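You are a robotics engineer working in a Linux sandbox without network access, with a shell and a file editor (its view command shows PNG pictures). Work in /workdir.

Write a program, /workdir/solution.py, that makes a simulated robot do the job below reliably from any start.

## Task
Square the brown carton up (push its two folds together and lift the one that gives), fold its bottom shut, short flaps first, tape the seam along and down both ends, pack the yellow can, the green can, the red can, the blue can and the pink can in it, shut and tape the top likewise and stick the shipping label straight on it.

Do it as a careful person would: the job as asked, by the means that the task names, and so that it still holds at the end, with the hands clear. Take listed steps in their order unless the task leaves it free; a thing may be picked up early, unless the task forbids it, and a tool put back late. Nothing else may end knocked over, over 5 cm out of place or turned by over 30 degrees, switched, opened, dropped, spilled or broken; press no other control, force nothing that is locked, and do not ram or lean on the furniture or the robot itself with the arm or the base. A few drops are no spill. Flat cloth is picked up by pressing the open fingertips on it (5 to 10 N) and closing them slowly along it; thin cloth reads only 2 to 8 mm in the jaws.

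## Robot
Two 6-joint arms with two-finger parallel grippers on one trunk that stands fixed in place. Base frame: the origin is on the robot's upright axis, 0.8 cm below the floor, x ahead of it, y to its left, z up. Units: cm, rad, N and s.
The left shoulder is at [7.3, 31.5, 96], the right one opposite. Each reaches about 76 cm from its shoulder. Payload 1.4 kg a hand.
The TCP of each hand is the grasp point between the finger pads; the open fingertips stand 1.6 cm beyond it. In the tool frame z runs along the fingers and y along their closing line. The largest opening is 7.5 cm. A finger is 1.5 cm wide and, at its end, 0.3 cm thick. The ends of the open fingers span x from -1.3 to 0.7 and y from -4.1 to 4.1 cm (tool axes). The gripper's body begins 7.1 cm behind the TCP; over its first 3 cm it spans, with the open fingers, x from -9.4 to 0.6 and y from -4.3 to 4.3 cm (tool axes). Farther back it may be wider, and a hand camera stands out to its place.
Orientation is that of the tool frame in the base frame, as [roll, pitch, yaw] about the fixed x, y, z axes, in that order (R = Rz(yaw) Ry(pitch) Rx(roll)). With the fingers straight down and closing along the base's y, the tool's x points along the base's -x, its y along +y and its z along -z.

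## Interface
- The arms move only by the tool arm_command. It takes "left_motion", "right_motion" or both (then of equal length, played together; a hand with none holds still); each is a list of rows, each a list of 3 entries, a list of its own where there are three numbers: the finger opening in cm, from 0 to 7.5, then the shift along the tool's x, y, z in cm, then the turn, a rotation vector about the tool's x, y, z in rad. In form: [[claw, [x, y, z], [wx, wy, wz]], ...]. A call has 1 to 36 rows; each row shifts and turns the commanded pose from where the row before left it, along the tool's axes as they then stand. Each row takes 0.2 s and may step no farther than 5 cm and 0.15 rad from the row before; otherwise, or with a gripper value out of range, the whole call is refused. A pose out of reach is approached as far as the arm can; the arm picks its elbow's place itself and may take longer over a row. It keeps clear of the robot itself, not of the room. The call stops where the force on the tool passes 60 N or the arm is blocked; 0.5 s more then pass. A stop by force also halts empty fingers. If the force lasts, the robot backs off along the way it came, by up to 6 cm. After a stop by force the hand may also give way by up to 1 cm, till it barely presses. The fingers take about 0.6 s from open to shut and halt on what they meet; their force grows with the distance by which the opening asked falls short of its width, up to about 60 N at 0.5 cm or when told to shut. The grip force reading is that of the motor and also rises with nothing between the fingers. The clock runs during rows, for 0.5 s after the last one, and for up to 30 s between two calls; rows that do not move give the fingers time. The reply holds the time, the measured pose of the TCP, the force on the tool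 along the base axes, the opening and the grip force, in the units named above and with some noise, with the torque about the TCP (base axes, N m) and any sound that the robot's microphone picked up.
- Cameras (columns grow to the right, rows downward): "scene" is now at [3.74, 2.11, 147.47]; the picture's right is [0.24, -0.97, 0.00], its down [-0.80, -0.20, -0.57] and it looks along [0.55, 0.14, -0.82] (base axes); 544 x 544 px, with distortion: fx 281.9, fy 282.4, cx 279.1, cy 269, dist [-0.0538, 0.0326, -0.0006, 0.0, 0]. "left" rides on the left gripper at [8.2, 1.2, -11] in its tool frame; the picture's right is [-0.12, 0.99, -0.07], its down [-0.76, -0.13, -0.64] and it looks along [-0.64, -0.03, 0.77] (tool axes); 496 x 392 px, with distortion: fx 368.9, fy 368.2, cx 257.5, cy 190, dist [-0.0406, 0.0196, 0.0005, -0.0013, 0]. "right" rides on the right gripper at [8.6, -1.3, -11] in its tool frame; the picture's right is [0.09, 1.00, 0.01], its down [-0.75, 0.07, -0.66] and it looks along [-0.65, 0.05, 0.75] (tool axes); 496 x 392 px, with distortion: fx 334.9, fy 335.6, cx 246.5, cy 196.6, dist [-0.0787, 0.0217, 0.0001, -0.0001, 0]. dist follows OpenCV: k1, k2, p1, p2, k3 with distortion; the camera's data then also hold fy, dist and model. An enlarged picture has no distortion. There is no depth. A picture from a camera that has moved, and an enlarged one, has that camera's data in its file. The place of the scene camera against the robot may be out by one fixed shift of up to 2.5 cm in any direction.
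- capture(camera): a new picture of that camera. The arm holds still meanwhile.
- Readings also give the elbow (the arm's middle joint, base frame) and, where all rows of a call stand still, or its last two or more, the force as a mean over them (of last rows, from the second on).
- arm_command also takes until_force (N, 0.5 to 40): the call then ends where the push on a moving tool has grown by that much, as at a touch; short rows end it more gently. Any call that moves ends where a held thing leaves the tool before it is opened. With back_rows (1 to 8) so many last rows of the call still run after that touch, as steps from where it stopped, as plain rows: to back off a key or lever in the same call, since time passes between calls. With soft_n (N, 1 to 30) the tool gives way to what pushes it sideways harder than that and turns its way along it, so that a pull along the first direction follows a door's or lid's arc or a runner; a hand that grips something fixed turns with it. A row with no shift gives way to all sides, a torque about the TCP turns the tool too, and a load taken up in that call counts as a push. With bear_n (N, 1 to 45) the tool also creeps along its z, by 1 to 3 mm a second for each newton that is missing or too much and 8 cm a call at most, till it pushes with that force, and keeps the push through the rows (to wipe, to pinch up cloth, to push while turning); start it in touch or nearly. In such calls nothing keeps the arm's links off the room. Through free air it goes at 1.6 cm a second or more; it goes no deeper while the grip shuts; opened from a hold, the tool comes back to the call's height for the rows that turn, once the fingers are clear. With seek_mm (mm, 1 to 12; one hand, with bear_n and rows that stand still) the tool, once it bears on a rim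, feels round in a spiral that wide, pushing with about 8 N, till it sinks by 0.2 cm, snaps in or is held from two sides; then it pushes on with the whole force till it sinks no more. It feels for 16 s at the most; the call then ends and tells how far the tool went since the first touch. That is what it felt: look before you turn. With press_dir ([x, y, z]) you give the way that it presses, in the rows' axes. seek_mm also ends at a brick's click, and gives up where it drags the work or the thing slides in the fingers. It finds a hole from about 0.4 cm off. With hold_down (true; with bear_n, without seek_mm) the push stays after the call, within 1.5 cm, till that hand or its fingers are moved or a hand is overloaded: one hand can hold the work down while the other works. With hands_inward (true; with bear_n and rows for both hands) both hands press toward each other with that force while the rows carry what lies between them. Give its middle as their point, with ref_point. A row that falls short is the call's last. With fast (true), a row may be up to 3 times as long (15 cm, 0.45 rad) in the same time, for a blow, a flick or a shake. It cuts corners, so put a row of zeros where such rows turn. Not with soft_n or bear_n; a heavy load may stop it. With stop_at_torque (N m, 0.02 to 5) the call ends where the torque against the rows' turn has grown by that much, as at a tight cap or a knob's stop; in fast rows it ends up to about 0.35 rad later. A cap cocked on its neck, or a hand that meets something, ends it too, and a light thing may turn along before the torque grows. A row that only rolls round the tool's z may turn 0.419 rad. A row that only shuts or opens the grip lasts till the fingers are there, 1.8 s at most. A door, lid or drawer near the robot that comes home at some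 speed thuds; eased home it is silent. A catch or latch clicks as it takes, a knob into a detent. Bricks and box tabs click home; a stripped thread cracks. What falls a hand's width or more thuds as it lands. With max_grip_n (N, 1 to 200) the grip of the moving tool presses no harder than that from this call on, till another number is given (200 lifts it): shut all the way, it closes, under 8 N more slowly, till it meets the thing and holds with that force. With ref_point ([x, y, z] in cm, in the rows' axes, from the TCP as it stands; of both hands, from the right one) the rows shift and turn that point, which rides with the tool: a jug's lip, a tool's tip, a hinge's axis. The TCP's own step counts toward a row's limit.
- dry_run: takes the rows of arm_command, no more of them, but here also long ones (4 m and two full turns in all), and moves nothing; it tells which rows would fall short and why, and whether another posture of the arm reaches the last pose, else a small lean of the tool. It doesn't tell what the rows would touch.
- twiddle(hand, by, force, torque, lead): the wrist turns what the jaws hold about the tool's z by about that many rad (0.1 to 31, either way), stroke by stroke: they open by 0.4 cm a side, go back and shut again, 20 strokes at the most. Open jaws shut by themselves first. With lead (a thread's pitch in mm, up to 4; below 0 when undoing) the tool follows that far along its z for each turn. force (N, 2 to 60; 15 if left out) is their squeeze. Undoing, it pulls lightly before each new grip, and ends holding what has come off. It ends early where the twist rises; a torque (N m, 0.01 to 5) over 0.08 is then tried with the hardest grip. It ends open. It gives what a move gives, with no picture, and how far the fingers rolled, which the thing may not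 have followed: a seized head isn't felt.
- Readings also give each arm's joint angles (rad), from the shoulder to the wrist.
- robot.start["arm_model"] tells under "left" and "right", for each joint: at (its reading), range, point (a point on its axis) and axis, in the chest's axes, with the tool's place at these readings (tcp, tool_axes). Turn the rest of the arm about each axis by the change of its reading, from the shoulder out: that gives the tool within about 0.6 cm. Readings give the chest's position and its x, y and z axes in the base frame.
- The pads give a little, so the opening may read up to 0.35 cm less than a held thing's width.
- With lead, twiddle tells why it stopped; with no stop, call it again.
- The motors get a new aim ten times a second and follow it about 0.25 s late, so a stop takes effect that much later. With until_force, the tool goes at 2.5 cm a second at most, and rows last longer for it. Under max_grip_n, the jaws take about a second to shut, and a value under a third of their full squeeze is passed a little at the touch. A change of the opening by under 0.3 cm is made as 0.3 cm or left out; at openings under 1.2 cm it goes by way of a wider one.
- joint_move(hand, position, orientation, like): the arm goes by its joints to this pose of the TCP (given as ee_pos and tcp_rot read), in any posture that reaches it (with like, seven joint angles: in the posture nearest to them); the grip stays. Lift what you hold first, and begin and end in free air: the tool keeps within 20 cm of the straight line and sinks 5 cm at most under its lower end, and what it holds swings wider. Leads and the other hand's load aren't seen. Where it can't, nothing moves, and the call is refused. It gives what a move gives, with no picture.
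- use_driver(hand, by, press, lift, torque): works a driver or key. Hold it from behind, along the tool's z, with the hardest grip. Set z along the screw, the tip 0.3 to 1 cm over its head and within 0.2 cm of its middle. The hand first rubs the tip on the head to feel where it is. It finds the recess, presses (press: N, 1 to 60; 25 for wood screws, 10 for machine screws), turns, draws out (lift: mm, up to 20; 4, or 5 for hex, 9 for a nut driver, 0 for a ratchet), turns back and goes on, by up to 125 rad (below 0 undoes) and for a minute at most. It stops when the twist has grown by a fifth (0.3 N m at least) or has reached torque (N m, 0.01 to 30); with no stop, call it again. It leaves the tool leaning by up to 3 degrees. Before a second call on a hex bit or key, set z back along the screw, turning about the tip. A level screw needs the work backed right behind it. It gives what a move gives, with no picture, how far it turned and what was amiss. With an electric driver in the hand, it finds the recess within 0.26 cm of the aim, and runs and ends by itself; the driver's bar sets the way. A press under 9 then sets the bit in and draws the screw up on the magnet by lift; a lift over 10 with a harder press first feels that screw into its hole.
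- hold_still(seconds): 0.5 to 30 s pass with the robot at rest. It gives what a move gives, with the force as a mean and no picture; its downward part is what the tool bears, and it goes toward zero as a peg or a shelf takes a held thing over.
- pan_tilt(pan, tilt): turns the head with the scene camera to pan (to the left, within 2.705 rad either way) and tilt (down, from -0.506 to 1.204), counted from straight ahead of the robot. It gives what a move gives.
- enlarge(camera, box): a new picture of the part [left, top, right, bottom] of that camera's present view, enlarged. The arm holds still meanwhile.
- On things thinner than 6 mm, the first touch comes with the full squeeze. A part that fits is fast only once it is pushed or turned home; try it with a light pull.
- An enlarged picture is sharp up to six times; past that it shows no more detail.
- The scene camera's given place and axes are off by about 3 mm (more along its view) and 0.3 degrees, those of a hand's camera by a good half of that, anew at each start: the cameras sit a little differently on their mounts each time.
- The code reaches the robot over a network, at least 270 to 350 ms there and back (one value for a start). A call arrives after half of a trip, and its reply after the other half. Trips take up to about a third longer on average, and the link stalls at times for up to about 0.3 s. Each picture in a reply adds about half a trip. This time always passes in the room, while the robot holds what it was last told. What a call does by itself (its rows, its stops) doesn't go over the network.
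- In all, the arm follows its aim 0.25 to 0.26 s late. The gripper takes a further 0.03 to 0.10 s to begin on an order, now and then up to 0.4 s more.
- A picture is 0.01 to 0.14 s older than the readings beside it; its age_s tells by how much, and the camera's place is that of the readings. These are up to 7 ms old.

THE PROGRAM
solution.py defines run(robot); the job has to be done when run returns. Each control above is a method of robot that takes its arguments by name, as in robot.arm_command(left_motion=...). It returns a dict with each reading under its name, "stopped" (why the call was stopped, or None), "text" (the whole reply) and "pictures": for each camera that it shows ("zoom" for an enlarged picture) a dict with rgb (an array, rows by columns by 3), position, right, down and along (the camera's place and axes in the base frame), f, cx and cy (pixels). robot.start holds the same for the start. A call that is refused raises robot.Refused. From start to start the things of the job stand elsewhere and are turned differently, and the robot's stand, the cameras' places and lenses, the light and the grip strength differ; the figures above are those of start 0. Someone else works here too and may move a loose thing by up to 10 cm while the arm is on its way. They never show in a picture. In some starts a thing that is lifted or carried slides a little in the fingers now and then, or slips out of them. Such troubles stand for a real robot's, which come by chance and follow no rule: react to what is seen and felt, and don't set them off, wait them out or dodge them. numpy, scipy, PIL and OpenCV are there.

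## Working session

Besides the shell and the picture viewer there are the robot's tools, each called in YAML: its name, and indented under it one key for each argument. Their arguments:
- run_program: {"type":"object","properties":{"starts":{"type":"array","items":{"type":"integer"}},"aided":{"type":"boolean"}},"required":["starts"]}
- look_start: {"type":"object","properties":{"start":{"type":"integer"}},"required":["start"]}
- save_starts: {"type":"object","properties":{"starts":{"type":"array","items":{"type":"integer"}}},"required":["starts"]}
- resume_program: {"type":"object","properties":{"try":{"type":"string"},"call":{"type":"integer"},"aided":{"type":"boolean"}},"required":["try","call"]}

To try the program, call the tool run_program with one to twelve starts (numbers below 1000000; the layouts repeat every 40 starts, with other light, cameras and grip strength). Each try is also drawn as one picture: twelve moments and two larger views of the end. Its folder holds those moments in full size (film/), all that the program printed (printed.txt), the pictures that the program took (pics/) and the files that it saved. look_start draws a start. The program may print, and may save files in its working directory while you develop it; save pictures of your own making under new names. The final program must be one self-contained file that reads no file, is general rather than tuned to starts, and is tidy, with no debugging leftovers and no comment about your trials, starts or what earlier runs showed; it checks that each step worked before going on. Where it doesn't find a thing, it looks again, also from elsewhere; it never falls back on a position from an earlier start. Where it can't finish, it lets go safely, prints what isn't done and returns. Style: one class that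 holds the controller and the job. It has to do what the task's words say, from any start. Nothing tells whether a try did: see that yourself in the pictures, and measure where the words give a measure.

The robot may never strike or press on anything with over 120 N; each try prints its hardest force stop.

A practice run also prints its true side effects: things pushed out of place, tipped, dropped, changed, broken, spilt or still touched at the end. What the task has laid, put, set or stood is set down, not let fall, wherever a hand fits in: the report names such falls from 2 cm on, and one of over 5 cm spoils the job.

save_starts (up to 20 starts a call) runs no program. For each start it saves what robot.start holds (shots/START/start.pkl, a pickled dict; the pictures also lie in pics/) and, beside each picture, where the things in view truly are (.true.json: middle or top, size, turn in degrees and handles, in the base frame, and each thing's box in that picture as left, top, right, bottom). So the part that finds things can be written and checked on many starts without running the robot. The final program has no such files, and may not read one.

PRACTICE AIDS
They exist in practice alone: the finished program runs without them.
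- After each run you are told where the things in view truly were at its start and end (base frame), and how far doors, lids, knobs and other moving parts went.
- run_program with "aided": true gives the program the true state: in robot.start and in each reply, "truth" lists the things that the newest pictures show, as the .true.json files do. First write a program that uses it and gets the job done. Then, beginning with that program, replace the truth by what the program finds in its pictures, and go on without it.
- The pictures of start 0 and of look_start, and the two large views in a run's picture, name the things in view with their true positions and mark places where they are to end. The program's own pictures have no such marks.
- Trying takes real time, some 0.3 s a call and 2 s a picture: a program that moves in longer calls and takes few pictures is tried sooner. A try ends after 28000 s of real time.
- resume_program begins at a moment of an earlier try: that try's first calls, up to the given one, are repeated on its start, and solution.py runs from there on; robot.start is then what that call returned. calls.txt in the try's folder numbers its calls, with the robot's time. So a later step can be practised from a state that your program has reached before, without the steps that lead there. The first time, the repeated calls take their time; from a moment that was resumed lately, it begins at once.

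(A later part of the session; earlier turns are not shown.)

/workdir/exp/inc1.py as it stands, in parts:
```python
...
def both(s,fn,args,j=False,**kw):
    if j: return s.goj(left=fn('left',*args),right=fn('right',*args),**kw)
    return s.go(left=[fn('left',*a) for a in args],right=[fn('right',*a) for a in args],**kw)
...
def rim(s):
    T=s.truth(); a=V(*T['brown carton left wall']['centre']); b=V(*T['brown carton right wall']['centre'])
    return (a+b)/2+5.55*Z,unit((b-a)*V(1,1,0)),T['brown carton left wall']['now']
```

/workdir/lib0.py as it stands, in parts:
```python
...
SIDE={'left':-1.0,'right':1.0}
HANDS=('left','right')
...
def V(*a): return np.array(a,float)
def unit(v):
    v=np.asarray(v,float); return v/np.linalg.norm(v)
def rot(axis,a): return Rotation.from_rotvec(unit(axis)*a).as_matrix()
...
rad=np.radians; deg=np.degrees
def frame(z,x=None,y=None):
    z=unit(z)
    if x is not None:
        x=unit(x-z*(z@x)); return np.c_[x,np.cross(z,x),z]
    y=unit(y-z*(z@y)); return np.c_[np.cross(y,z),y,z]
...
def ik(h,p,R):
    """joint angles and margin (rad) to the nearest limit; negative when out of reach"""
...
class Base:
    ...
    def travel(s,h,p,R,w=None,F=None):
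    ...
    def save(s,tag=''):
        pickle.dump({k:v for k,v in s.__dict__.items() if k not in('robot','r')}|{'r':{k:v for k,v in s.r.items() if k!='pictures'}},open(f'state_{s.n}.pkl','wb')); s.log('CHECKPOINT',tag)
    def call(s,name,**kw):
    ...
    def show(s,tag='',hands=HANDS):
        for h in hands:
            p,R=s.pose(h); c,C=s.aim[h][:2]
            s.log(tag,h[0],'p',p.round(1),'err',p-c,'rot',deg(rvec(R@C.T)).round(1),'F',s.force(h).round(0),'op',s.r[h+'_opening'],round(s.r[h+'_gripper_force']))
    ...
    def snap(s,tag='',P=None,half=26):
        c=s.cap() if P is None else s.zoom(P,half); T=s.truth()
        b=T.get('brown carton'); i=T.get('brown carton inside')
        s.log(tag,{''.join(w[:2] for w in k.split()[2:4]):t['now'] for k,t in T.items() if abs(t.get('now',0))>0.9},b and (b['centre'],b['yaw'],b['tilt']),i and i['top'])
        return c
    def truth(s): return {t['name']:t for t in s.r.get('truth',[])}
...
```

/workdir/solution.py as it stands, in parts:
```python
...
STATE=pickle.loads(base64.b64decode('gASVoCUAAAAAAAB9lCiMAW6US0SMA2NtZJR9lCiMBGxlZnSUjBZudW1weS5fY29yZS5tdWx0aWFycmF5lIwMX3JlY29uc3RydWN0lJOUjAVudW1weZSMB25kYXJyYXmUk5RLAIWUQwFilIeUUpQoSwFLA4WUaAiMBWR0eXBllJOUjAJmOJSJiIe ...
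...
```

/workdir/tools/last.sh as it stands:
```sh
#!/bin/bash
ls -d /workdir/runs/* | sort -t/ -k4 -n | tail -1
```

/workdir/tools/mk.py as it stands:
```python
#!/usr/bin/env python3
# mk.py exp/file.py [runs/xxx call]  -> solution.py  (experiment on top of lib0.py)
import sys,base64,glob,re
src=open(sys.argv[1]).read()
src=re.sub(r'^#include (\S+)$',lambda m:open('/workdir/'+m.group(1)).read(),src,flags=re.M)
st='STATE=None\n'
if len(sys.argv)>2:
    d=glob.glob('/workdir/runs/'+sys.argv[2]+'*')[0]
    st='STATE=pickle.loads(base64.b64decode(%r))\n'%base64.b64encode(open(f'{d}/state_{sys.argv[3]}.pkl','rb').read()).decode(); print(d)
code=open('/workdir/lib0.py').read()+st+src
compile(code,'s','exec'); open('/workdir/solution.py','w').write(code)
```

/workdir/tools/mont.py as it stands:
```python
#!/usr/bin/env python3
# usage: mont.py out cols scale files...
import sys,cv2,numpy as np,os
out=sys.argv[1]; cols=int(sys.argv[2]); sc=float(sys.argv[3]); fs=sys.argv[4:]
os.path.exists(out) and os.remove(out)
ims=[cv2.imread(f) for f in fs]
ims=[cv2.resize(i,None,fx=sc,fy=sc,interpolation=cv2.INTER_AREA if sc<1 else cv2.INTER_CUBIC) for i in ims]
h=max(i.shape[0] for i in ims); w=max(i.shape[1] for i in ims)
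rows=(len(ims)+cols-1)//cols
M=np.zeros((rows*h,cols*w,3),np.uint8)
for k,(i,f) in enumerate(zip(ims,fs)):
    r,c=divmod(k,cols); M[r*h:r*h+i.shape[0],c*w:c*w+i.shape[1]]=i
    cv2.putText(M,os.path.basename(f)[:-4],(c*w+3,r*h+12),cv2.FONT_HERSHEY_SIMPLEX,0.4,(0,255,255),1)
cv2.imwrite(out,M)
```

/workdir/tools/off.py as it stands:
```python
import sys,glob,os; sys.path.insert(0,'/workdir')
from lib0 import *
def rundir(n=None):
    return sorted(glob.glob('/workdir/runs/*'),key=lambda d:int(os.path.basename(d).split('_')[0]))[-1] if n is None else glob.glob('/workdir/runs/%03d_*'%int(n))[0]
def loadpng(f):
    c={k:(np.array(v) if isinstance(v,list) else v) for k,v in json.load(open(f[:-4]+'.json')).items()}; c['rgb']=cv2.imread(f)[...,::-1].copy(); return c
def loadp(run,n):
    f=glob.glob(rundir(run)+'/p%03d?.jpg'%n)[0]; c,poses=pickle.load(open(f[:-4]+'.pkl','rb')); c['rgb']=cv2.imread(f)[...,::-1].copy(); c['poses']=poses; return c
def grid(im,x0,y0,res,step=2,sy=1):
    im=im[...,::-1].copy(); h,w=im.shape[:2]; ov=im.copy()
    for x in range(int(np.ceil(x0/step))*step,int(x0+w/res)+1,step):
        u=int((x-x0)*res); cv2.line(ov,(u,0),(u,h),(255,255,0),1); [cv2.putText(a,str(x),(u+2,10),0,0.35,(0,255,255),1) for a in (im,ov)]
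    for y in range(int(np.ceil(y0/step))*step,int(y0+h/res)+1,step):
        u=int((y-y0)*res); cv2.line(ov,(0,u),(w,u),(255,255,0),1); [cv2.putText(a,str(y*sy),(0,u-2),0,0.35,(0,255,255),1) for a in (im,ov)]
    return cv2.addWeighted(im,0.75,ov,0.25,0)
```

View /tmp/m.png

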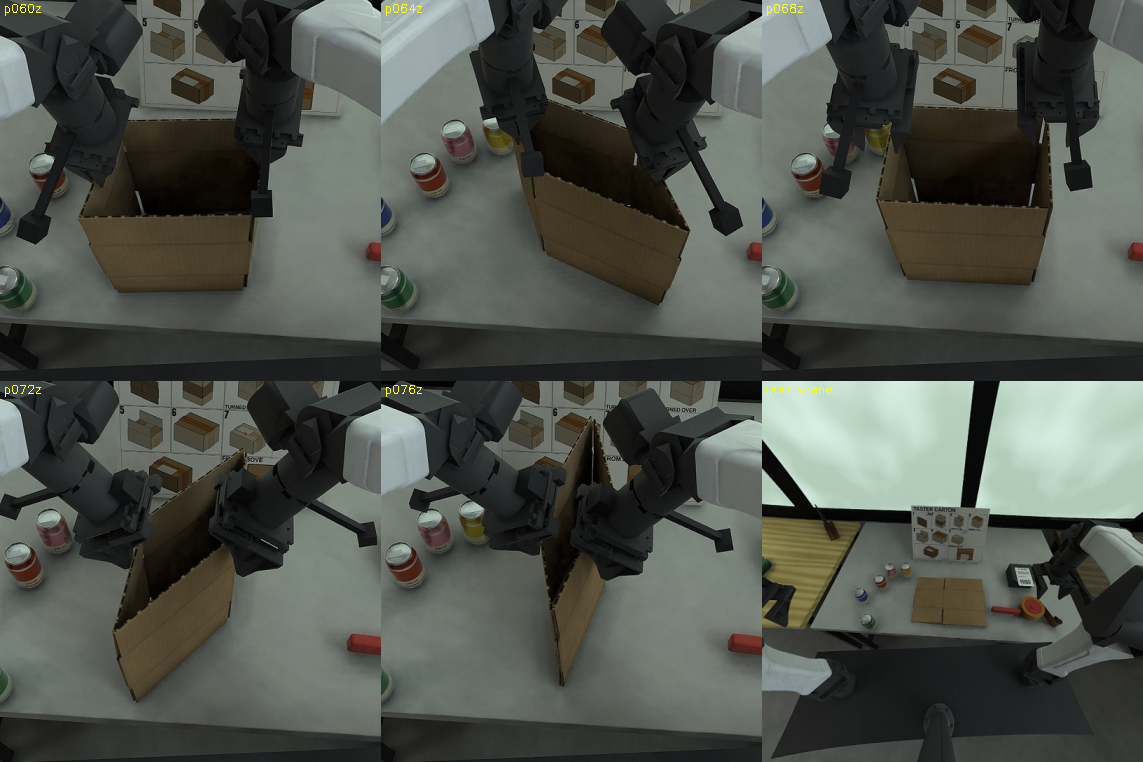

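```bash
cd /workdir && cat >> exp/inc1.py <<'EOF'
def fork(h,c,ex,ang,r=5.5,tilt=18,w=2.5,fwd=0.3):
    """outer finger's pad on the outer face of a short flap; c: middle of the rim"""
    out=ex*SIDE[h]; a=rad(ang); t=rad(tilt); yo=out*np.cos(t)-Z*np.sin(t); z=unit(-out*np.sin(t)-Z*np.cos(t)+fwd*np.cross(Z,ex))
    tip=c-0.3*Z+10.6*out+r*(Z*np.cos(a)-out*np.sin(a))+0.2*(out*np.cos(a)+Z*np.sin(a))
    return tip-1.6*z-w/2*yo,frame(z,y=-yo*SIDE[h]),w
EOF
cat > exp/e18.py <<'EOF'
#include exp/inc1.py
def run(robot):
    s=Base(robot,STATE); z0=s.z0; c,ex,a=rim(s); M=c; s.c,s.ex=c,ex
    both(s,fork,[(c,ex,-12,9)])
    for top in (30,60,90,115):
        both(s,fork,[(c,ex,a) for a in np.linspace(-12,top,10)],v=1.5); s.show(); s.snap('held%d'%top,M)
        both(s,fork,[(c,ex,a) for a in np.linspace(top,max(-12,top-70),6)],v=3); s.snap('free',M); s.save()
EOF
python3 tools/mk.py exp/e18.py 028 68
```

```text
/workdir/runs/028_start18
```

resume_program:
  try: "028_start18"
  call: 68
  aided: true

```text
start 18: the program ran to its end; ended at 140 s after 17 calls; force stops 0; side effects: order box left bottom is still touched; order box right bottom is still touched; picture: runs/034_start18/film.png
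truly, at the start (base frame, cm): brown carton middle [42.5, 0.7, 73.6], turned -96.0 degrees; yellow can middle [58.5, 15.8, 77.7], turned 12.0 degrees; brown carton inside top [37.6, 1.2, 81.3], turned -96.0 degrees; green can middle [29.7, 30.5, 77.7], turned 168.0 degrees; red can middle [50.8, 28.5, 77.7], turned -164.0 degrees; blue can middle [43.2, 36.8, 77.7], turned 90.0 degrees; pink can middle [58.2, 24.2, 77.7], turned -165.0 degrees; shipping label middle [49.8, -45.8, 80.9], turned -96.0 degrees; red tape gun middle [33.6, -42.0, 76.3], turned -100.0 degrees; label feeder middle [52.3, -46.0, 77.2], turned -96.0 degrees; brown carton right bottom flap middle [31.7, -16.3, 73.9], turned to -0.0 degrees (shut 90.0, open 0.0); brown carton right wall middle [40.7, -17.2, 73.9], turned to 2.0 degrees (shut 90.0, open 0.0); brown carton back bottom flap middle [31.6, -13.2, 74.5], turned to 0.0 degrees (shut 90.0, open 0.0); brown carton back wall middle [41.0, -14.2, 74.5], turned to 178.0 degrees (shut 90.0, open 0.0); brown carton right top flap middle [49.6, -18.1, 73.9], turned to -0.0 degrees (shut 90.0, open 0.0); brown carton back top flap middle [50.3, -15.2, 74.5], turned to 0.0 degrees (shut 90.0, open 0.0)
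truly, at the end (base frame, cm): brown carton middle [33.4, 2.3, 86.6], turned -94.0 degrees; yellow can middle [60.0, 16.8, 77.7], turned 11.0 degrees; brown carton inside top [41.1, 1.7, 91.5], turned -94.0 degrees; green can middle [29.7, 30.5, 77.7], turned 168.0 degrees; red can middle [50.8, 28.5, 77.7], turned -164.0 degrees; blue can middle [43.2, 36.8, 77.7], turned 90.0 degrees; pink can middle [58.2, 24.2, 77.7], turned -165.0 degrees; shipping label middle [49.8, -45.8, 80.9], turned -96.0 degrees; brown carton right bottom flap middle [40.5, -7.8, 95.2], turned to 22.8 degrees (shut 90.0, open 0.0); brown carton left bottom flap middle [41.5, 8.8, 93.7], turned to 58.3 degrees (shut 90.0, open 0.0); brown carton front bottom flap middle [33.4, 2.3, 95.9], turned to -1.4 degrees (shut 90.0, open 0.0); brown carton back bottom flap middle [48.6, 0.5, 95.9], turned to 1.5 degrees (shut 90.0, open 0.0); brown carton right wall middle [40.3, -9.3, 86.5], turned to 87.3 degrees (shut 90.0, open 0.0); brown carton left wall middle [41.8, 12.0, 86.5], turned to 87.3 degrees (shut 90.0, open 0.0); brown carton back wall middle [48.7, 0.5, 86.5], turned to 92.7 degrees (shut 90.0, open 0.0); brown carton right top flap middle [40.3, -9.3, 77.6], turned to -0.3 degrees (shut 90.0, open 0.0)
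truly, parts that move: brown carton right bottom flap turns from 90 (shut) to 0 (open) degrees: -0 at the start, -1.6 to 43.6 on the way, 22.8 at the end; brown carton right wall turns from 90 (shut) to 0 (open) degrees: 2 at the start, 2 to 90.3 on the way, 87.3 at the end; brown carton back bottom flap turns from 90 (shut) to 0 (open) degrees: 0 at the start, -0.2 to 1.5 on the way, 1.5 at the end; brown carton back wall turns from 90 (shut) to 0 (open) degrees: 178 at the start, 89.7 to 178 on the way, 92.7 at the end; brown carton right top flap turns from 90 (shut) to 0 (open) degrees: -0 at the start, -0.3 to -0 on the way, -0.3 at the end; brown carton back top flap turns from 90 (shut) to 0 (open) degrees: 0 at the start, 0 to 0 on the way, 0 at the end; brown carton left bottom flap turns from 90 (shut) to 0 (open) degrees: 1 at the start, 1 to 96 on the way, 58.3 at the end; brown carton front bottom flap turns from 90 (shut) to 0 (open) degrees: 0.2 at the start, -2.8 to 0.2 on the way, -1.4 at the end
```

```bash
cd /workdir && d=$(tools/last.sh); cat $d/log.txt; python3 tools/mont.py /tmp/m.png 4 0.55 $d/p*z.jpg
```

```text
[70]  l p [39.8  7.8 99.4] err [0.72 0.71 0.86] rot [ 0.8 -2.1  0.6] F [-2.  4.  4.] op 2.48 1
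[70]  r p [37.6 -8.6 98.6] err [-0.1  -1.07  0.04] rot [-2.4 -0.1 -0.6] F [-1. -6.  1.] op 2.49 2
[71] held30 {'ribo': 8.6, 'lebo': 16.4, 'riwa': 82.9, 'babo': 1.5, 'lewa': 82.9, 'bawa': 97.1} ([32.4, 1.4, 86.6], -95.0, 90) [40.1, 0.7, 91.5]
[73] free {'lebo': 4.1, 'ribo': -1.6, 'lewa': 82.8, 'riwa': 82.8, 'babo': 1.5, 'bawa': 97.2} ([32.0, 1.3, 86.6], -94.0, 90) [39.7, 0.8, 91.5]
[73] CHECKPOINT 
[74]  l p [39.3  6.3 97.7] err [0.41 1.34 1.12] rot [ 2.1 -1.7  0.8] F [0. 5. 9.] op 2.5 3
[74]  r p [38.1 -7.2 97.6] err [ 0.21 -1.78  1.03] rot [-3.2 -1.7 -1.4] F [-0. -6. 10.] op 2.49 1
[75] held60 {'ribo': 24.8, 'lebo': 42.5, 'frbo': -2.2, 'riwa': 84.0, 'lewa': 84.0, 'bawa': 96.0} ([32.8, 1.5, 86.6], -95.0, 90) [40.4, 0.9, 91.5]
[77] free {'lebo': 10.6, 'ribo': 1.7, 'frbo': -1.5, 'lewa': 84.0, 'riwa': 84.0, 'babo': 1.5, 'bawa': 96.0} ([32.1, 1.4, 86.6], -94.0, 90) [39.8, 0.8, 91.5]
[77] CHECKPOINT 
[78]  l p [40.4  5.3 96.5] err [1.67 1.17 2.6 ] rot [ 1.1 -5.4  1. ] F [ 0.  5. 12.] op 2.66 10
[78]  r p [39.4 -6.  97.4] err [ 1.44 -1.46  3.49] rot [-1.2 -5.8 -2.1] F [-3. -9. 17.] op 2.68 16
[79] held90 {'ribo': 37.5, 'lebo': 59.3, 'frbo': -2.8, 'lewa': 85.6, 'riwa': 85.6, 'bawa': 94.4} ([34.1, 1.4, 86.4], -95.0, 90) [41.8, 0.7, 91.4]
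[81] free {'ribo': 17.2, 'lebo': 30.0, 'frbo': -1.5, 'riwa': 85.4, 'lewa': 85.4, 'babo': 1.3, 'bawa': 94.6} ([32.5, 1.6, 86.6], -94.0, 90) [40.1, 1.0, 91.5]
[81] CHECKPOINT 
[82]  l p [41.6  5.  93.5] err [2.76 0.46 1.98] rot [-0.2 -6.5  1.5] F [1. 2. 8.] op 2.48 1
[82]  r p [40.3 -5.2 96.9] err [ 2.35 -0.21  5.34] rot [ 1.7 -9.1 -0.8] F [-2. -4. 24.] op 2.81 17
[83] held115 {'lebo': 96.0, 'ribo': 43.6, 'frbo': -1.4, 'lewa': 87.4, 'babo': 1.1, 'riwa': 87.4, 'bawa': 92.6} ([35.5, 1.5, 86.2], -93.0, 90) [43.2, 1.0, 91.1]
[85] free {'ribo': 22.8, 'lebo': 58.3, 'frbo': -1.4, 'babo': 1.5, 'riwa': 87.3, 'lewa': 87.3, 'bawa': 92.7} ([33.4, 2.3, 86.6], -94.0, 90) [41.1, 1.7, 91.5]
[85] CHECKPOINT 
```

View /tmp/m.png

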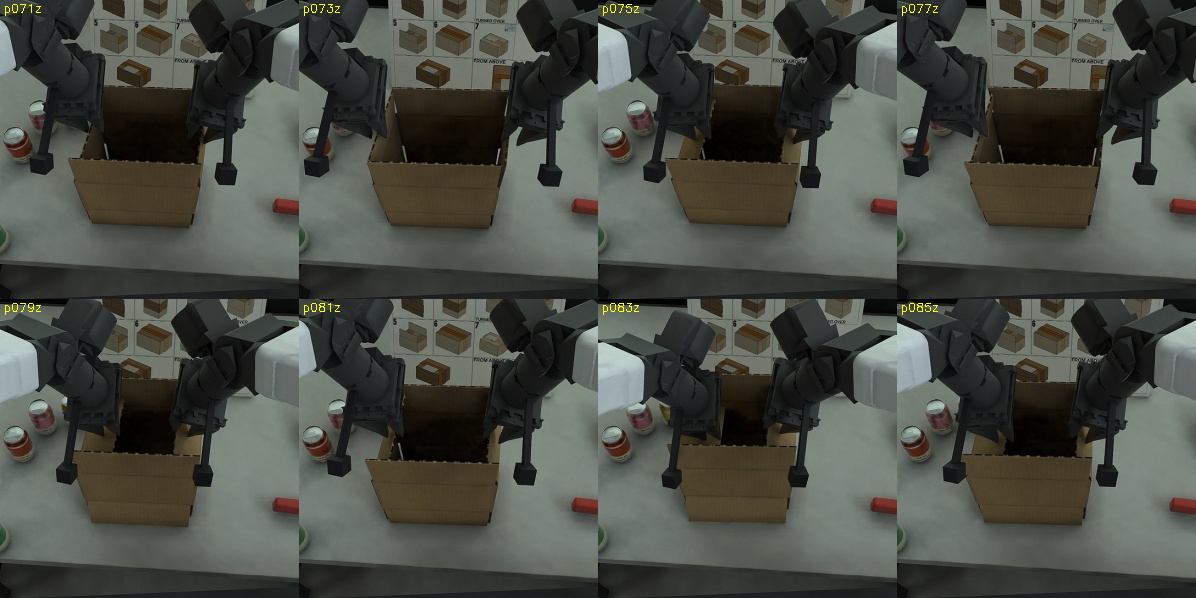

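```bash
cd /workdir && python3 - <<'EOF'
s=open('exp/inc1.py').read()
s=s.replace("def fork(h,c,ex,ang,r=5.5,tilt=18,w=2.5,fwd=0.3):","def fork(h,c,ex,ang,r=6.3,f=0,w=4,tilt=20,fwd=0.3):").replace("frame(z,y=-yo*SIDE[h]),w\n","frame(z,y=-yo*SIDE[h]),w,-f*(out*np.cos(a)+Z*np.sin(a))\n")
open('exp/inc1.py','w').write(s)
EOF
cat > exp/e18.py <<'EOF'
#include exp/inc1.py
def run(robot):
    s=Base(robot,STATE); z0=s.z0; c,ex,a=rim(s); M=c; s.c,s.ex=c,ex
    both(s,fork,[(c,ex,-12,9),(c,ex,-12)]); now=-5
    for top in (10,20,40,60,75):
        both(s,fork,[(c,ex,a,6.3,np.clip(a/5,0,3)) for a in np.linspace(now,top,4)],v=1); s.show(); s.snap('held%d'%top,M); now=top
    for top in (90,110):
        both(s,fork,[(c,ex,a,6.3,3,max(0,4-(a-75)/3)) for a in np.linspace(now,top,5)],v=1); s.show(); s.snap('held%d'%top,M); now=top; s.save()
    both(s,fork,[(c,ex,a,6.3,0,0) for a in np.linspace(top,0,6)]+[(c,ex,0,10,0,0)],v=3); s.snap('free',M); s.save()
    s.call('hold_still',seconds=10); s.snap('10s',M)
EOF
python3 tools/mk.py exp/e18.py 028 68
```

```text
/workdir/runs/028_start18
```

resume_program:
  try: "028_start18"
  call: 68
  aided: true

```text
start 18: the program ran to its end; ended at 144 s after 19 calls; force stops 0; side effects: none; picture: runs/035_start18/film.png
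truly, at the start (base frame, cm): brown carton middle [42.5, 0.7, 73.6], turned -96.0 degrees; yellow can middle [58.5, 15.8, 77.7], turned 12.0 degrees; brown carton inside top [37.6, 1.2, 81.3], turned -96.0 degrees; green can middle [29.7, 30.5, 77.7], turned 168.0 degrees; red can middle [50.8, 28.5, 77.7], turned -164.0 degrees; blue can middle [43.2, 36.8, 77.7], turned 90.0 degrees; pink can middle [58.2, 24.2, 77.7], turned -165.0 degrees; shipping label middle [49.8, -45.8, 80.9], turned -96.0 degrees; red tape gun middle [33.6, -42.0, 76.3], turned -100.0 degrees; label feeder middle [52.3, -46.0, 77.2], turned -96.0 degrees; brown carton right bottom flap middle [31.7, -16.3, 73.9], turned to -0.0 degrees (shut 90.0, open 0.0); brown carton right wall middle [40.7, -17.2, 73.9], turned to 2.0 degrees (shut 90.0, open 0.0); brown carton back bottom flap middle [31.6, -13.2, 74.5], turned to 0.0 degrees (shut 90.0, open 0.0); brown carton back wall middle [41.0, -14.2, 74.5], turned to 178.0 degrees (shut 90.0, open 0.0); brown carton right top flap middle [49.6, -18.1, 73.9], turned to -0.0 degrees (shut 90.0, open 0.0); brown carton back top flap middle [50.3, -15.2, 74.5], turned to 0.0 degrees (shut 90.0, open 0.0)
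truly, at the end (base frame, cm): brown carton middle [31.2, 0.7, 86.6], turned -95.0 degrees; yellow can middle [60.0, 16.8, 77.7], turned 11.0 degrees; brown carton inside top [38.9, 0.0, 91.5], turned -95.0 degrees; green can middle [29.7, 30.5, 77.7], turned 168.0 degrees; red can middle [50.8, 28.5, 77.7], turned -164.0 degrees; blue can middle [43.2, 36.8, 77.7], turned 90.0 degrees; pink can middle [58.2, 24.2, 77.7], turned -165.0 degrees; shipping label middle [49.8, -45.8, 80.9], turned -96.0 degrees; brown carton left bottom flap middle [39.4, 6.9, 93.5], turned to 63.6 degrees (shut 90.0, open 0.0); brown carton right bottom flap middle [38.3, -7.4, 93.1], turned to 69.0 degrees (shut 90.0, open 0.0); brown carton front bottom flap middle [31.3, 0.7, 96.0], turned to 0.2 degrees (shut 90.0, open 0.0); brown carton back bottom flap middle [46.4, -1.3, 96.0], turned to 1.5 degrees (shut 90.0, open 0.0); brown carton left wall middle [39.9, 10.3, 86.6], turned to 87.8 degrees (shut 90.0, open 0.0); brown carton right wall middle [37.9, -11.0, 86.6], turned to 87.8 degrees (shut 90.0, open 0.0); brown carton back wall middle [46.5, -1.3, 86.6], turned to 92.2 degrees (shut 90.0, open 0.0); brown carton left top flap middle [39.9, 10.3, 77.6], turned to 0.1 degrees (shut 90.0, open 0.0)
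truly, parts that move: brown carton right bottom flap turns from 90 (shut) to 0 (open) degrees: -0 at the start, -0.2 to 116.6 on the way, 69 at the end; brown carton right wall turns from 90 (shut) to 0 (open) degrees: 2 at the start, 2 to 90.3 on the way, 87.8 at the end; brown carton back bottom flap turns from 90 (shut) to 0 (open) degrees: 0 at the start, 0 to 1.5 on the way, 1.5 at the end; brown carton back wall turns from 90 (shut) to 0 (open) degrees: 178 at the start, 89.7 to 178 on the way, 92.2 at the end; brown carton right top flap turns from 90 (shut) to 0 (open) degrees: -0 at the start, -0 to -0 on the way, 0 at the end; brown carton back top flap turns from 90 (shut) to 0 (open) degrees: 0 at the start, 0 to 0 on the way, 0 at the end; brown carton left bottom flap turns from 90 (shut) to 0 (open) degrees: 1 at the start, 1 to 120.1 on the way, 63.6 at the end; brown carton front bottom flap turns from 90 (shut) to 0 (open) degrees: 0.2 at the start, 0.2 to 0.2 on the way, 0.2 at the end
```

```bash
cd /workdir && d=$(tools/last.sh); cat $d/log.txt; python3 tools/mont.py /tmp/m.png 3 0.6 $(ls $d/p*z.jpg | tail -6)
```

```text
[70]  l p [ 39.1   8.  100.2] err [-0.02 -0.16  0.01] rot [-0.5  0.1 -0.3] F [-4.  4. -2.] op 3.98 1
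[70]  r p [ 37.6  -8.4 100. ] err [-0.09  0.13 -0.17] rot [ 0.2  0.2 -0. ] F [-6. -8. -3.] op 3.98 1
[71] held10 {'lebo': 6.6, 'ribo': 6.9, 'babo': 1.5, 'lewa': 88.6, 'riwa': 88.6, 'bawa': 91.4} ([31.3, 0.7, 86.6], -95.0, 90) [38.9, -0.1, 91.5]
[72]  l p [ 39.1   7.3 100.1] err [0.06 0.24 0.13] rot [ 0.6 -0.3  0.2] F [-2.  5.  1.] op 3.99 2
[72]  r p [ 37.7  -7.7 100. ] err [-0.01 -0.25 -0.  ] rot [-0.4 -0.2 -0.2] F [-4. -7.  0.] op 3.99 2
[73] held20 {'lebo': 12.1, 'ribo': 12.7, 'babo': 1.5, 'lewa': 87.8, 'riwa': 87.8, 'bawa': 92.2} ([31.4, 0.8, 86.6], -95.0, 90) [39.0, 0.0, 91.5]
[74]  l p [38.9  5.5 99.4] err [0.02 0.38 0.44] rot [ 0.9 -0.3  0.3] F [0. 4. 8.] op 3.98 1
[74]  r p [38.  -5.9 99.2] err [ 0.08 -0.37  0.31] rot [-0.7 -0.5 -0.1] F [-1. -5.  5.] op 3.98 1
[75] held40 {'lebo': 31.8, 'ribo': 32.2, 'babo': 1.5, 'lewa': 87.8, 'riwa': 87.8, 'bawa': 92.2} ([31.4, 0.7, 86.6], -95.0, 90) [39.1, 0.0, 91.5]
[76]  l p [38.6  3.6 97.5] err [-0.11 -0.03  0.17] rot [ 0.2 -0.1 -0.2] F [-1.  2.  6.] op 3.96 0
[76]  r p [38.2 -4.1 97.4] err [0.1  0.   0.07] rot [-0.2 -0.6  0. ] F [-0. -4.  5.] op 3.96 0
[77] held60 {'ribo': 59.6, 'lebo': 60.2, 'babo': 1.5, 'lewa': 87.8, 'riwa': 87.8, 'bawa': 92.2} ([31.5, 0.7, 86.6], -95.0, 90) [39.1, 0.0, 91.5]
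[78]  l p [38.6  3.  95.7] err [-0.12 -0.01 -0.08] rot [ 0.2  0.4 -0.3] F [ 3. -2.  7.] op 3.94 0
[78]  r p [38.2 -3.4 95.7] err [ 0.11  0.01 -0.12] rot [-0.  -0.6  0.1] F [ 0. -1.  5.] op 3.94 0
[79] held75 {'ribo': 79.0, 'lebo': 80.0, 'babo': 1.5, 'lewa': 87.8, 'riwa': 87.8, 'bawa': 92.2} ([31.4, 0.7, 86.6], -95.0, 90) [39.1, 0.0, 91.5]
[80]  l p [38.6  4.3 93.4] err [-0.21 -0.32 -0.09] rot [-0.7  0.2 -0.5] F [ 4. -4.  3.] op 0.0 41
[80]  r p [38.  -4.6 93.4] err [ 0.07  0.38 -0.07] rot [ 0.8 -0.3  0.2] F [4. 4. 3.] op 0.0 40
[81] held90 {'lebo': 98.4, 'ribo': 95.6, 'lewa': 87.5, 'riwa': 87.5, 'babo': 1.5, 'bawa': 92.5} ([31.2, 0.7, 86.6], -95.0, 90) [38.9, 0.1, 91.5]
[81] CHECKPOINT 
[82]  l p [38.7  4.9 91. ] err [-0.17  0.   -0.28] rot [ 0.1  0.8 -0.4] F [-4. -1.  4.] op 0.0 41
[82]  r p [37.9 -5.3 91.1] err [-0.05  0.05 -0.22] rot [0.2 0.2 0.2] F [1. 2. 5.] op 0.0 40
[83] held110 {'lebo': 120.1, 'ribo': 116.6, 'lewa': 87.5, 'riwa': 87.5, 'bawa': 92.5, 'babo': 1.5} ([31.2, 0.7, 86.6], -95.0, 90) [38.8, 0.0, 91.5]
[83] CHECKPOINT 
[85] free {'lebo': 63.6, 'ribo': 69.0, 'babo': 1.5, 'lewa': 87.8, 'riwa': 87.8, 'bawa': 92.2} ([31.2, 0.7, 86.6], -95.0, 90) [38.9, 0.0, 91.5]
[85] CHECKPOINT 
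[87] 10s {'lebo': 63.6, 'ribo': 69.0, 'babo': 1.5, 'lewa': 87.8, 'riwa': 87.8, 'bawa': 92.2} ([31.2, 0.7, 86.6], -95.0, 90) [38.9, 0.0, 91.5]
```

View /tmp/m.png

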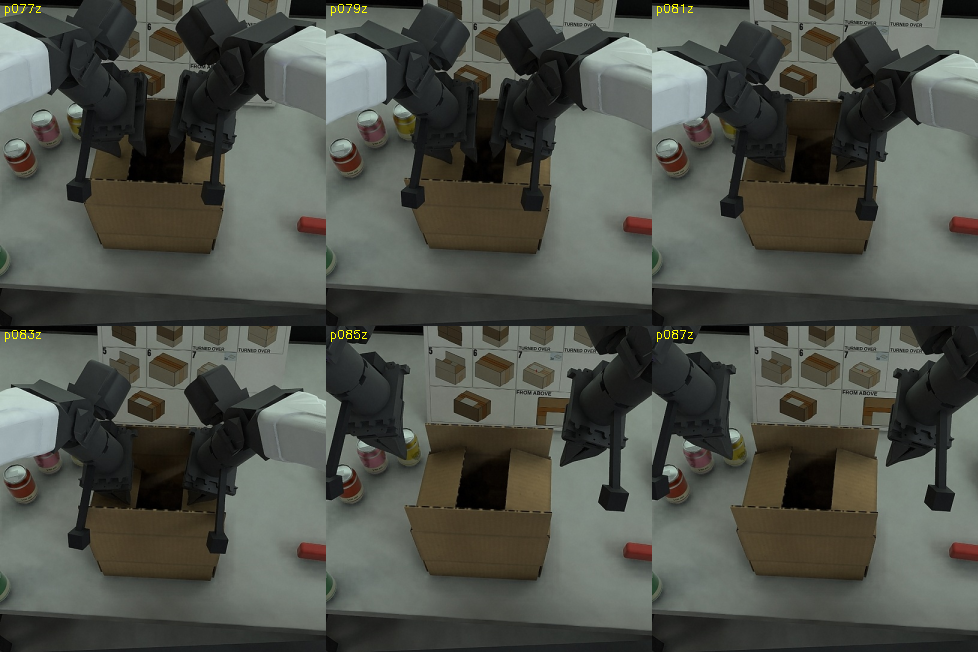

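```bash
cd /workdir
cat >> exp/inc1.py <<'EOF'
def lfork(h,c,ex,ang,r=6.3,f=0,w=3.5,x=0):
    """left: far long flap, right: near one"""
    out=-np.cross(Z,ex)*SIDE[h]; a=rad(ang); t=rad(8 if h=='left' else 42); yo=out*np.cos(t)-Z*np.sin(t); z=unit(-out*np.sin(t)-Z*np.cos(t)-0.2*ex*SIDE[h])
    tip=c+7.6*out+r*(Z*np.cos(a)-out*np.sin(a))+0.2*(out*np.cos(a)+Z*np.sin(a))+x*ex
    if h=='right': w=0
    return tip-1.6*z-w/2*yo,frame(z,y=yo),w,-f*(out*np.cos(a)+Z*np.sin(a))
EOF
cat > /tmp/t.py <<'EOF'
import sys; sys.path.insert(0,'/workdir/tools')
from off import *
exec(open('/workdir/exp/inc1.py').read())
c=V(38.9,0,92.1); ex=rot(Z,rad(-95))@X
for h in HANDS:
  for a in (-12,30,60,90):
    p,R,w,F=lfork(h,c,ex,a); print(h,a,p,R[:,0],ik(h,p,R))
EOF
python3 /tmp/t.py
```

```text
left -12 [ 46.49  -0.35 100.02] [ 0.06  0.98 -0.19] (array([ 0.64,  1.06,  0.24,  1.85,  1.33, -1.01]), np.float64(-0.7017748833078847))
left 30 [42.02  0.04 99.45] [ 0.06  0.98 -0.19] (array([ 0.68,  1.04,  0.24,  1.86,  1.33, -0.96]), np.float64(-0.33902418135571466))
left 60 [39.65  0.25 97.22] [ 0.06  0.98 -0.19] (array([ 0.71,  1.06,  0.24,  1.84,  1.33, -0.93]), np.float64(-0.30395600537545797))
left 90 [38.71  0.33 94.1 ] [ 0.06  0.98 -0.19] (array([ 0.72,  0.86,  0.74,  1.53,  1.33, -0.92]), np.float64(0.002792068965265848))
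right -12 [28.76  0.57 99.39] [ 0.05 -0.99 -0.15] (array([ 1.23,  0.16,  1.77,  0.75,  2.2 , -0.47]), np.float64(0.7836282466979312))
right 30 [33.22  0.18 98.82] [ 0.05 -0.99 -0.15] (array([ 1.11,  0.2 ,  1.76,  0.65,  2.14, -0.6 ]), np.float64(0.8824971030072593))
right 60 [35.59 -0.03 96.59] [ 0.05 -0.99 -0.15] (array([ 1.05,  0.25,  1.8 ,  0.54,  2.11, -0.66]), np.float64(0.9958233515077501))
right 90 [36.53 -0.11 93.47] [ 0.05 -0.99 -0.15] (array([ 1.03,  0.29,  1.87,  0.41,  2.1 , -0.69]), np.float64(1.0080754230047035))
```

```bash
cd /workdir && python3 - <<'EOF'
s=open('exp/inc1.py').read()
s=s.replace("t=rad(8 if h=='left' else 42)","t=rad(np.interp(ang,[0,70],[-15,5]) if h=='left' else 45)").replace("-0.2*ex*SIDE[h])\n","+(0.55 if h=='left' else -0.2)*ex)\n").replace("if h=='right': w=0\n","w=0 if h=='right' else np.interp(ang,[45,90],[w,0])\n").replace("w=3.5,x=0","w=4,x=0")
open('exp/inc1.py','w').write(s)
EOF
python3 /tmp/t.py | head -4
cat > exp/e19.py <<'EOF'
#include exp/inc1.py
def run(robot):
    s=Base(robot,STATE); z0=s.z0; c,ex,a=rim(s); M=c; s.c,s.ex=c,ex
    s.world['carton']=(c-5.55*Z,np.c_[ex,np.cross(Z,ex),Z],V(11,8,13.2))
    s.travel('right',*lfork('right',c,ex,-20)[:3]); s.travel('left',*lfork('left',c,ex,-8,10.5)[:3])
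    both(s,lfork,[(c,ex,-12)]); now=-5; s.snap('ready',M)
    for top in (10,20,40,60,75,90):
        both(s,lfork,[(c,ex,a,6.3,np.interp(a,[0,10,30,60],[0,6,6,4])) for a in np.linspace(now,top,4)],v=1); s.show(); s.snap('held%d'%top,M); now=top
        if top==40 and s.truth()['brown carton front bottom flap']['now']<15: break
    s.save()
    both(s,lfork,[(c,ex,a) for a in np.linspace(top,10,6)]+[(c,ex,10,10)],v=3); s.snap('free',M); s.save()
EOF
python3 tools/mk.py exp/e19.py 035 85
```

```text
left -12 [45.75  0.17 99.06] [ 0.2   0.86 -0.47] (array([ 0.62,  0.53,  1.16,  0.97,  1.26, -1.04]), np.float64(0.5352366039394632))
left 30 [41.44  0.55 98.83] [ 0.13  0.87 -0.48] (array([ 0.64,  0.49,  1.19,  1.09,  1.2 , -0.98]), np.float64(0.4507390214552043))
left 60 [39.93  0.68 96.87] [ 0.06  0.87 -0.48] (array([ 0.63,  0.57,  1.15,  1.18,  1.13, -0.97]), np.float64(0.35280799876899804))
left 90 [40.38  0.64 93.7 ] [ 0.03  0.88 -0.48] (array([ 0.61,  0.63,  1.17,  1.14,  1.1 , -0.98]), np.float64(0.39446228616683543))
/workdir/runs/035_start18
```

resume_program:
  try: "035_start18"
  call: 85
  aided: true

```text
start 18: the program ran to its end; ended at 159 s after 13 calls; force stops 0; side effects: order box back bottom is still touched; order box front bottom is still touched; picture: runs/036_start18/film.png
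truly, at the start (base frame, cm): brown carton middle [42.5, 0.7, 73.6], turned -96.0 degrees; yellow can middle [58.5, 15.8, 77.7], turned 12.0 degrees; brown carton inside top [37.6, 1.2, 81.3], turned -96.0 degrees; green can middle [29.7, 30.5, 77.7], turned 168.0 degrees; red can middle [50.8, 28.5, 77.7], turned -164.0 degrees; blue can middle [43.2, 36.8, 77.7], turned 90.0 degrees; pink can middle [58.2, 24.2, 77.7], turned -165.0 degrees; shipping label middle [49.8, -45.8, 80.9], turned -96.0 degrees; red tape gun middle [33.6, -42.0, 76.3], turned -100.0 degrees; label feeder middle [52.3, -46.0, 77.2], turned -96.0 degrees; brown carton right bottom flap middle [31.7, -16.3, 73.9], turned to -0.0 degrees (shut 90.0, open 0.0); brown carton right wall middle [40.7, -17.2, 73.9], turned to 2.0 degrees (shut 90.0, open 0.0); brown carton back bottom flap middle [31.6, -13.2, 74.5], turned to 0.0 degrees (shut 90.0, open 0.0); brown carton back wall middle [41.0, -14.2, 74.5], turned to 178.0 degrees (shut 90.0, open 0.0); brown carton right top flap middle [49.6, -18.1, 73.9], turned to -0.0 degrees (shut 90.0, open 0.0); brown carton back top flap middle [50.3, -15.2, 74.5], turned to 0.0 degrees (shut 90.0, open 0.0)
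truly, at the end (base frame, cm): brown carton middle [34.0, -0.9, 88.6], turned -94.0 degrees; yellow can middle [60.0, 16.8, 77.7], turned 11.0 degrees; brown carton inside top [40.6, -1.0, 94.9], turned -94.0 degrees; green can middle [29.7, 30.5, 77.7], turned 168.0 degrees; red can middle [50.8, 28.5, 77.7], turned -164.0 degrees; blue can middle [43.2, 36.8, 77.7], turned 90.0 degrees; pink can middle [58.2, 24.2, 77.7], turned -165.0 degrees; shipping label middle [49.8, -45.8, 80.9], turned -96.0 degrees; brown carton back bottom flap middle [47.0, -1.2, 100.5], turned to 6.4 degrees (shut 90.0, open 0.0); brown carton front bottom flap middle [32.6, -0.4, 97.9], turned to 5.1 degrees (shut 90.0, open 0.0); brown carton left bottom flap middle [40.8, 6.3, 96.4], turned to 63.6 degrees (shut 90.0, open 0.0); brown carton right bottom flap middle [39.9, -8.1, 96.8], turned to 68.2 degrees (shut 90.0, open 0.0); brown carton back wall middle [49.1, -1.8, 91.4], turned to 90.4 degrees (shut 90.0, open 0.0); brown carton left wall middle [42.2, 9.3, 89.5], turned to 89.6 degrees (shut 90.0, open 0.0); brown carton right wall middle [40.8, -12.0, 90.6], turned to 89.6 degrees (shut 90.0, open 0.0); brown carton back top flap middle [50.7, -2.4, 82.2], turned to 0.3 degrees (shut 90.0, open 0.0)
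truly, parts that move: brown carton right bottom flap turns from 90 (shut) to 0 (open) degrees: -0 at the start, -0.2 to 116.6 on the way, 68.2 at the end; brown carton right wall turns from 90 (shut) to 0 (open) degrees: 2 at the start, 2 to 90.3 on the way, 89.6 at the end; brown carton back bottom flap turns from 90 (shut) to 0 (open) degrees: 0 at the start, 0 to 6.7 on the way, 6.4 at the end; brown carton back wall turns from 90 (shut) to 0 (open) degrees: 178 at the start, 89.7 to 178 on the way, 90.4 at the end; brown carton right top flap turns from 90 (shut) to 0 (open) degrees: -0 at the start, -0 to -0 on the way, 0 at the end; brown carton back top flap turns from 90 (shut) to 0 (open) degrees: 0 at the start, 0 to 0.3 on the way, 0.3 at the end; brown carton left bottom flap turns from 90 (shut) to 0 (open) degrees: 1 at the start, 1 to 120.1 on the way, 63.6 at the end; brown carton front bottom flap turns from 90 (shut) to 0 (open) degrees: 0.2 at the start, 0.2 to 5.5 on the way, 5.1 at the end
```

```bash
cd /workdir && d=$(tools/last.sh); cat $d/log.txt; python3 tools/mont.py /tmp/m.png 4 0.55 $(ls $d/p*z.jpg | tail -8)
```

```text
[90] ready {'babo': 1.5, 'lebo': 63.6, 'bawa': 92.2, 'ribo': 69.0, 'lewa': 87.8, 'riwa': 87.8} ([31.2, 0.7, 86.6], -95.0, 90) [38.9, 0.0, 91.5]
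[91]  l p [43.7  0.  99.8] err [0.26 0.02 0.5 ] rot [-0.2 -0.8  0.6] F [10. -0.  1.] op 4.08 4
[91]  r p [30.7 -0.1 99.3] err [-0.41 -0.18 -0.17] rot [-1.  -0.2 -0. ] F [-12.  -8.   0.] op 0.0 41
[92] held10 {'frbo': 5.4, 'babo': 6.6, 'lebo': 63.6, 'ribo': 69.0, 'bawa': 90.4, 'lewa': 89.6, 'riwa': 89.6} ([32.3, 0.2, 86.6], -95.0, 87) [39.7, -0.5, 92.0]
[93]  l p [44.   0.3 99.8] err [1.62 0.17 0.57] rot [-0.2 -3.4  1.5] F [ 4.  4. -4.] op 4.09 4
[93]  r p [31.2 -0.2 99.2] err [-1.01 -0.12 -0.01] rot [-1.1  0.6  0.9] F [-13.  -3.   5.] op 0.0 41
[94] held20 {'frbo': 5.5, 'babo': 6.7, 'lebo': 63.7, 'ribo': 69.0, 'bawa': 90.4, 'lewa': 89.6, 'riwa': 89.6} ([32.7, 0.2, 86.6], -94.0, 87) [40.1, -0.3, 92.0]
[95]  l p [44.7  0.2 99.2] err [ 4.09 -0.06  0.82] rot [-0.7 -8.8  2.2] F [ 3.  5. -0.] op 4.12 6
[95]  r p [31.8 -0.  96.7] err [-2.33  0.17 -1.52] rot [-1.3  4.7  2.6] F [-14.   2.   6.] op 0.0 41
[96] held40 {'frbo': 5.4, 'babo': 6.7, 'lebo': 63.9, 'ribo': 69.0, 'bawa': 90.4, 'lewa': 89.6, 'riwa': 89.6} ([33.0, 0.2, 86.6], -93.0, 89) [40.6, -0.3, 91.7]
[96] CHECKPOINT 
[98] free {'babo': 6.4, 'frbo': 5.1, 'lebo': 63.6, 'ribo': 68.2, 'bawa': 90.4, 'lewa': 89.6, 'riwa': 89.6} ([34.0, -0.9, 88.6], -94.0, 80) [40.6, -1.0, 94.9]
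[98] CHECKPOINT 
```

View /tmp/m.png

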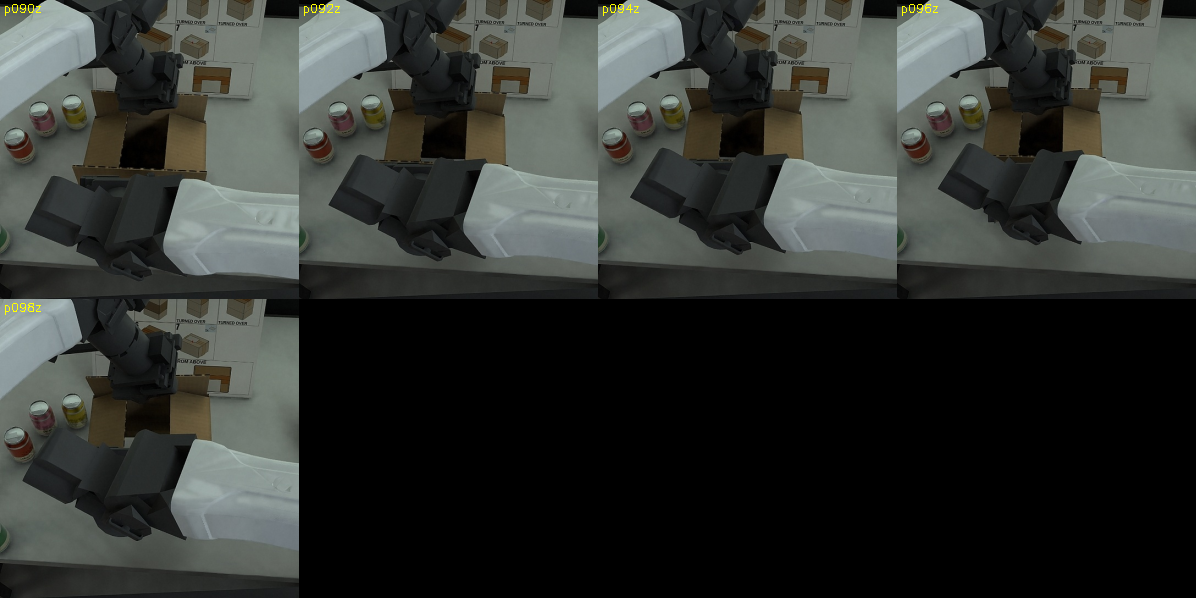

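```bash
cd /workdir
cat > exp/e20.py <<'EOF'
#include exp/inc1.py
def run(robot):
    s=Base(robot,STATE); z0=s.z0; c,ex=s.c,s.ex; M=c
    def up(tag): both(s,fork,[(c,ex,a,6.3,0,0) for a in np.linspace(110,40,6)],v=1); s.snap(tag,M)
    def down(t=110): both(s,fork,[(c,ex,a,6.3,2,0) for a in np.linspace(40,t,6)],v=1); s.snap('held',M)
    up('slow release')
    for k in range(3): down(); up('again')
    down(); s.call('hold_still',seconds=30); up('30 s')
    down(125); s.show(); up('deeper')
    down(140); s.show(); up('deeper'); s.save()
EOF
python3 tools/mk.py exp/e20.py 035 83
```

```text
/workdir/runs/035_start18
```

resume_program:
  try: "035_start18"
  call: 83
  aided: true

```text
start 18: the program ran to its end; ended at 209 s after 27 calls; force stops 0; side effects: none; picture: runs/037_start18/film.png
truly, at the start (base frame, cm): brown carton middle [42.5, 0.7, 73.6], turned -96.0 degrees; yellow can middle [58.5, 15.8, 77.7], turned 12.0 degrees; brown carton inside top [37.6, 1.2, 81.3], turned -96.0 degrees; green can middle [29.7, 30.5, 77.7], turned 168.0 degrees; red can middle [50.8, 28.5, 77.7], turned -164.0 degrees; blue can middle [43.2, 36.8, 77.7], turned 90.0 degrees; pink can middle [58.2, 24.2, 77.7], turned -165.0 degrees; shipping label middle [49.8, -45.8, 80.9], turned -96.0 degrees; red tape gun middle [33.6, -42.0, 76.3], turned -100.0 degrees; label feeder middle [52.3, -46.0, 77.2], turned -96.0 degrees; brown carton right bottom flap middle [31.7, -16.3, 73.9], turned to -0.0 degrees (shut 90.0, open 0.0); brown carton right wall middle [40.7, -17.2, 73.9], turned to 2.0 degrees (shut 90.0, open 0.0); brown carton back bottom flap middle [31.6, -13.2, 74.5], turned to 0.0 degrees (shut 90.0, open 0.0); brown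 carton back wall middle [41.0, -14.2, 74.5], turned to 178.0 degrees (shut 90.0, open 0.0); brown carton right top flap middle [49.6, -18.1, 73.9], turned to -0.0 degrees (shut 90.0, open 0.0); brown carton back top flap middle [50.3, -15.2, 74.5], turned to 0.0 degrees (shut 90.0, open 0.0)
truly, at the end (base frame, cm): brown carton middle [32.4, 1.5, 86.6], turned -100.0 degrees; yellow can middle [60.0, 16.8, 77.7], turned 11.0 degrees; brown carton inside top [39.9, 0.1, 91.5], turned -100.0 degrees; green can middle [29.7, 30.5, 77.7], turned 168.0 degrees; red can middle [50.8, 28.5, 77.7], turned -164.0 degrees; blue can middle [43.2, 36.8, 77.7], turned 90.0 degrees; pink can middle [58.2, 24.2, 77.7], turned -165.0 degrees; shipping label middle [49.8, -45.8, 80.9], turned -96.0 degrees; brown carton left bottom flap middle [41.0, 6.8, 92.8], turned to 74.0 degrees (shut 90.0, open 0.0); brown carton right bottom flap middle [38.9, -7.0, 91.9], turned to 87.1 degrees (shut 90.0, open 0.0); brown carton front bottom flap middle [32.3, 1.5, 96.0], turned to -0.5 degrees (shut 90.0, open 0.0); brown carton back bottom flap middle [47.3, -1.8, 96.0], turned to 1.6 degrees (shut 90.0, open 0.0); brown carton right wall middle [38.0, -10.7, 86.6], turned to 87.4 degrees (shut 90.0, open 0.0); brown carton left wall middle [41.8, 10.3, 86.6], turned to 87.4 degrees (shut 90.0, open 0.0); brown carton back wall middle [47.4, -1.8, 86.6], turned to 92.6 degrees (shut 90.0, open 0.0); brown carton left top flap middle [41.8, 10.3, 77.6], turned to 0.1 degrees (shut 90.0, open 0.0)
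truly, parts that move: brown carton right bottom flap turns from 90 (shut) to 0 (open) degrees: -0 at the start, -0.2 to 142.5 on the way, 87.1 at the end; brown carton right wall turns from 90 (shut) to 0 (open) degrees: 2 at the start, 2 to 90.3 on the way, 87.4 at the end; brown carton back bottom flap turns from 90 (shut) to 0 (open) degrees: 0 at the start, 0 to 1.6 on the way, 1.6 at the end; brown carton back wall turns from 90 (shut) to 0 (open) degrees: 178 at the start, 89.7 to 178 on the way, 92.6 at the end; brown carton right top flap turns from 90 (shut) to 0 (open) degrees: -0 at the start, -0 to -0 on the way, 0 at the end; brown carton back top flap turns from 90 (shut) to 0 (open) degrees: 0 at the start, 0 to 0 on the way, 0 at the end; brown carton left bottom flap turns from 90 (shut) to 0 (open) degrees: 1 at the start, 1 to 125.1 on the way, 74 at the end; brown carton front bottom flap turns from 90 (shut) to 0 (open) degrees: 0.2 at the start, -0.7 to 0.4 on the way, -0.5 at the end
```

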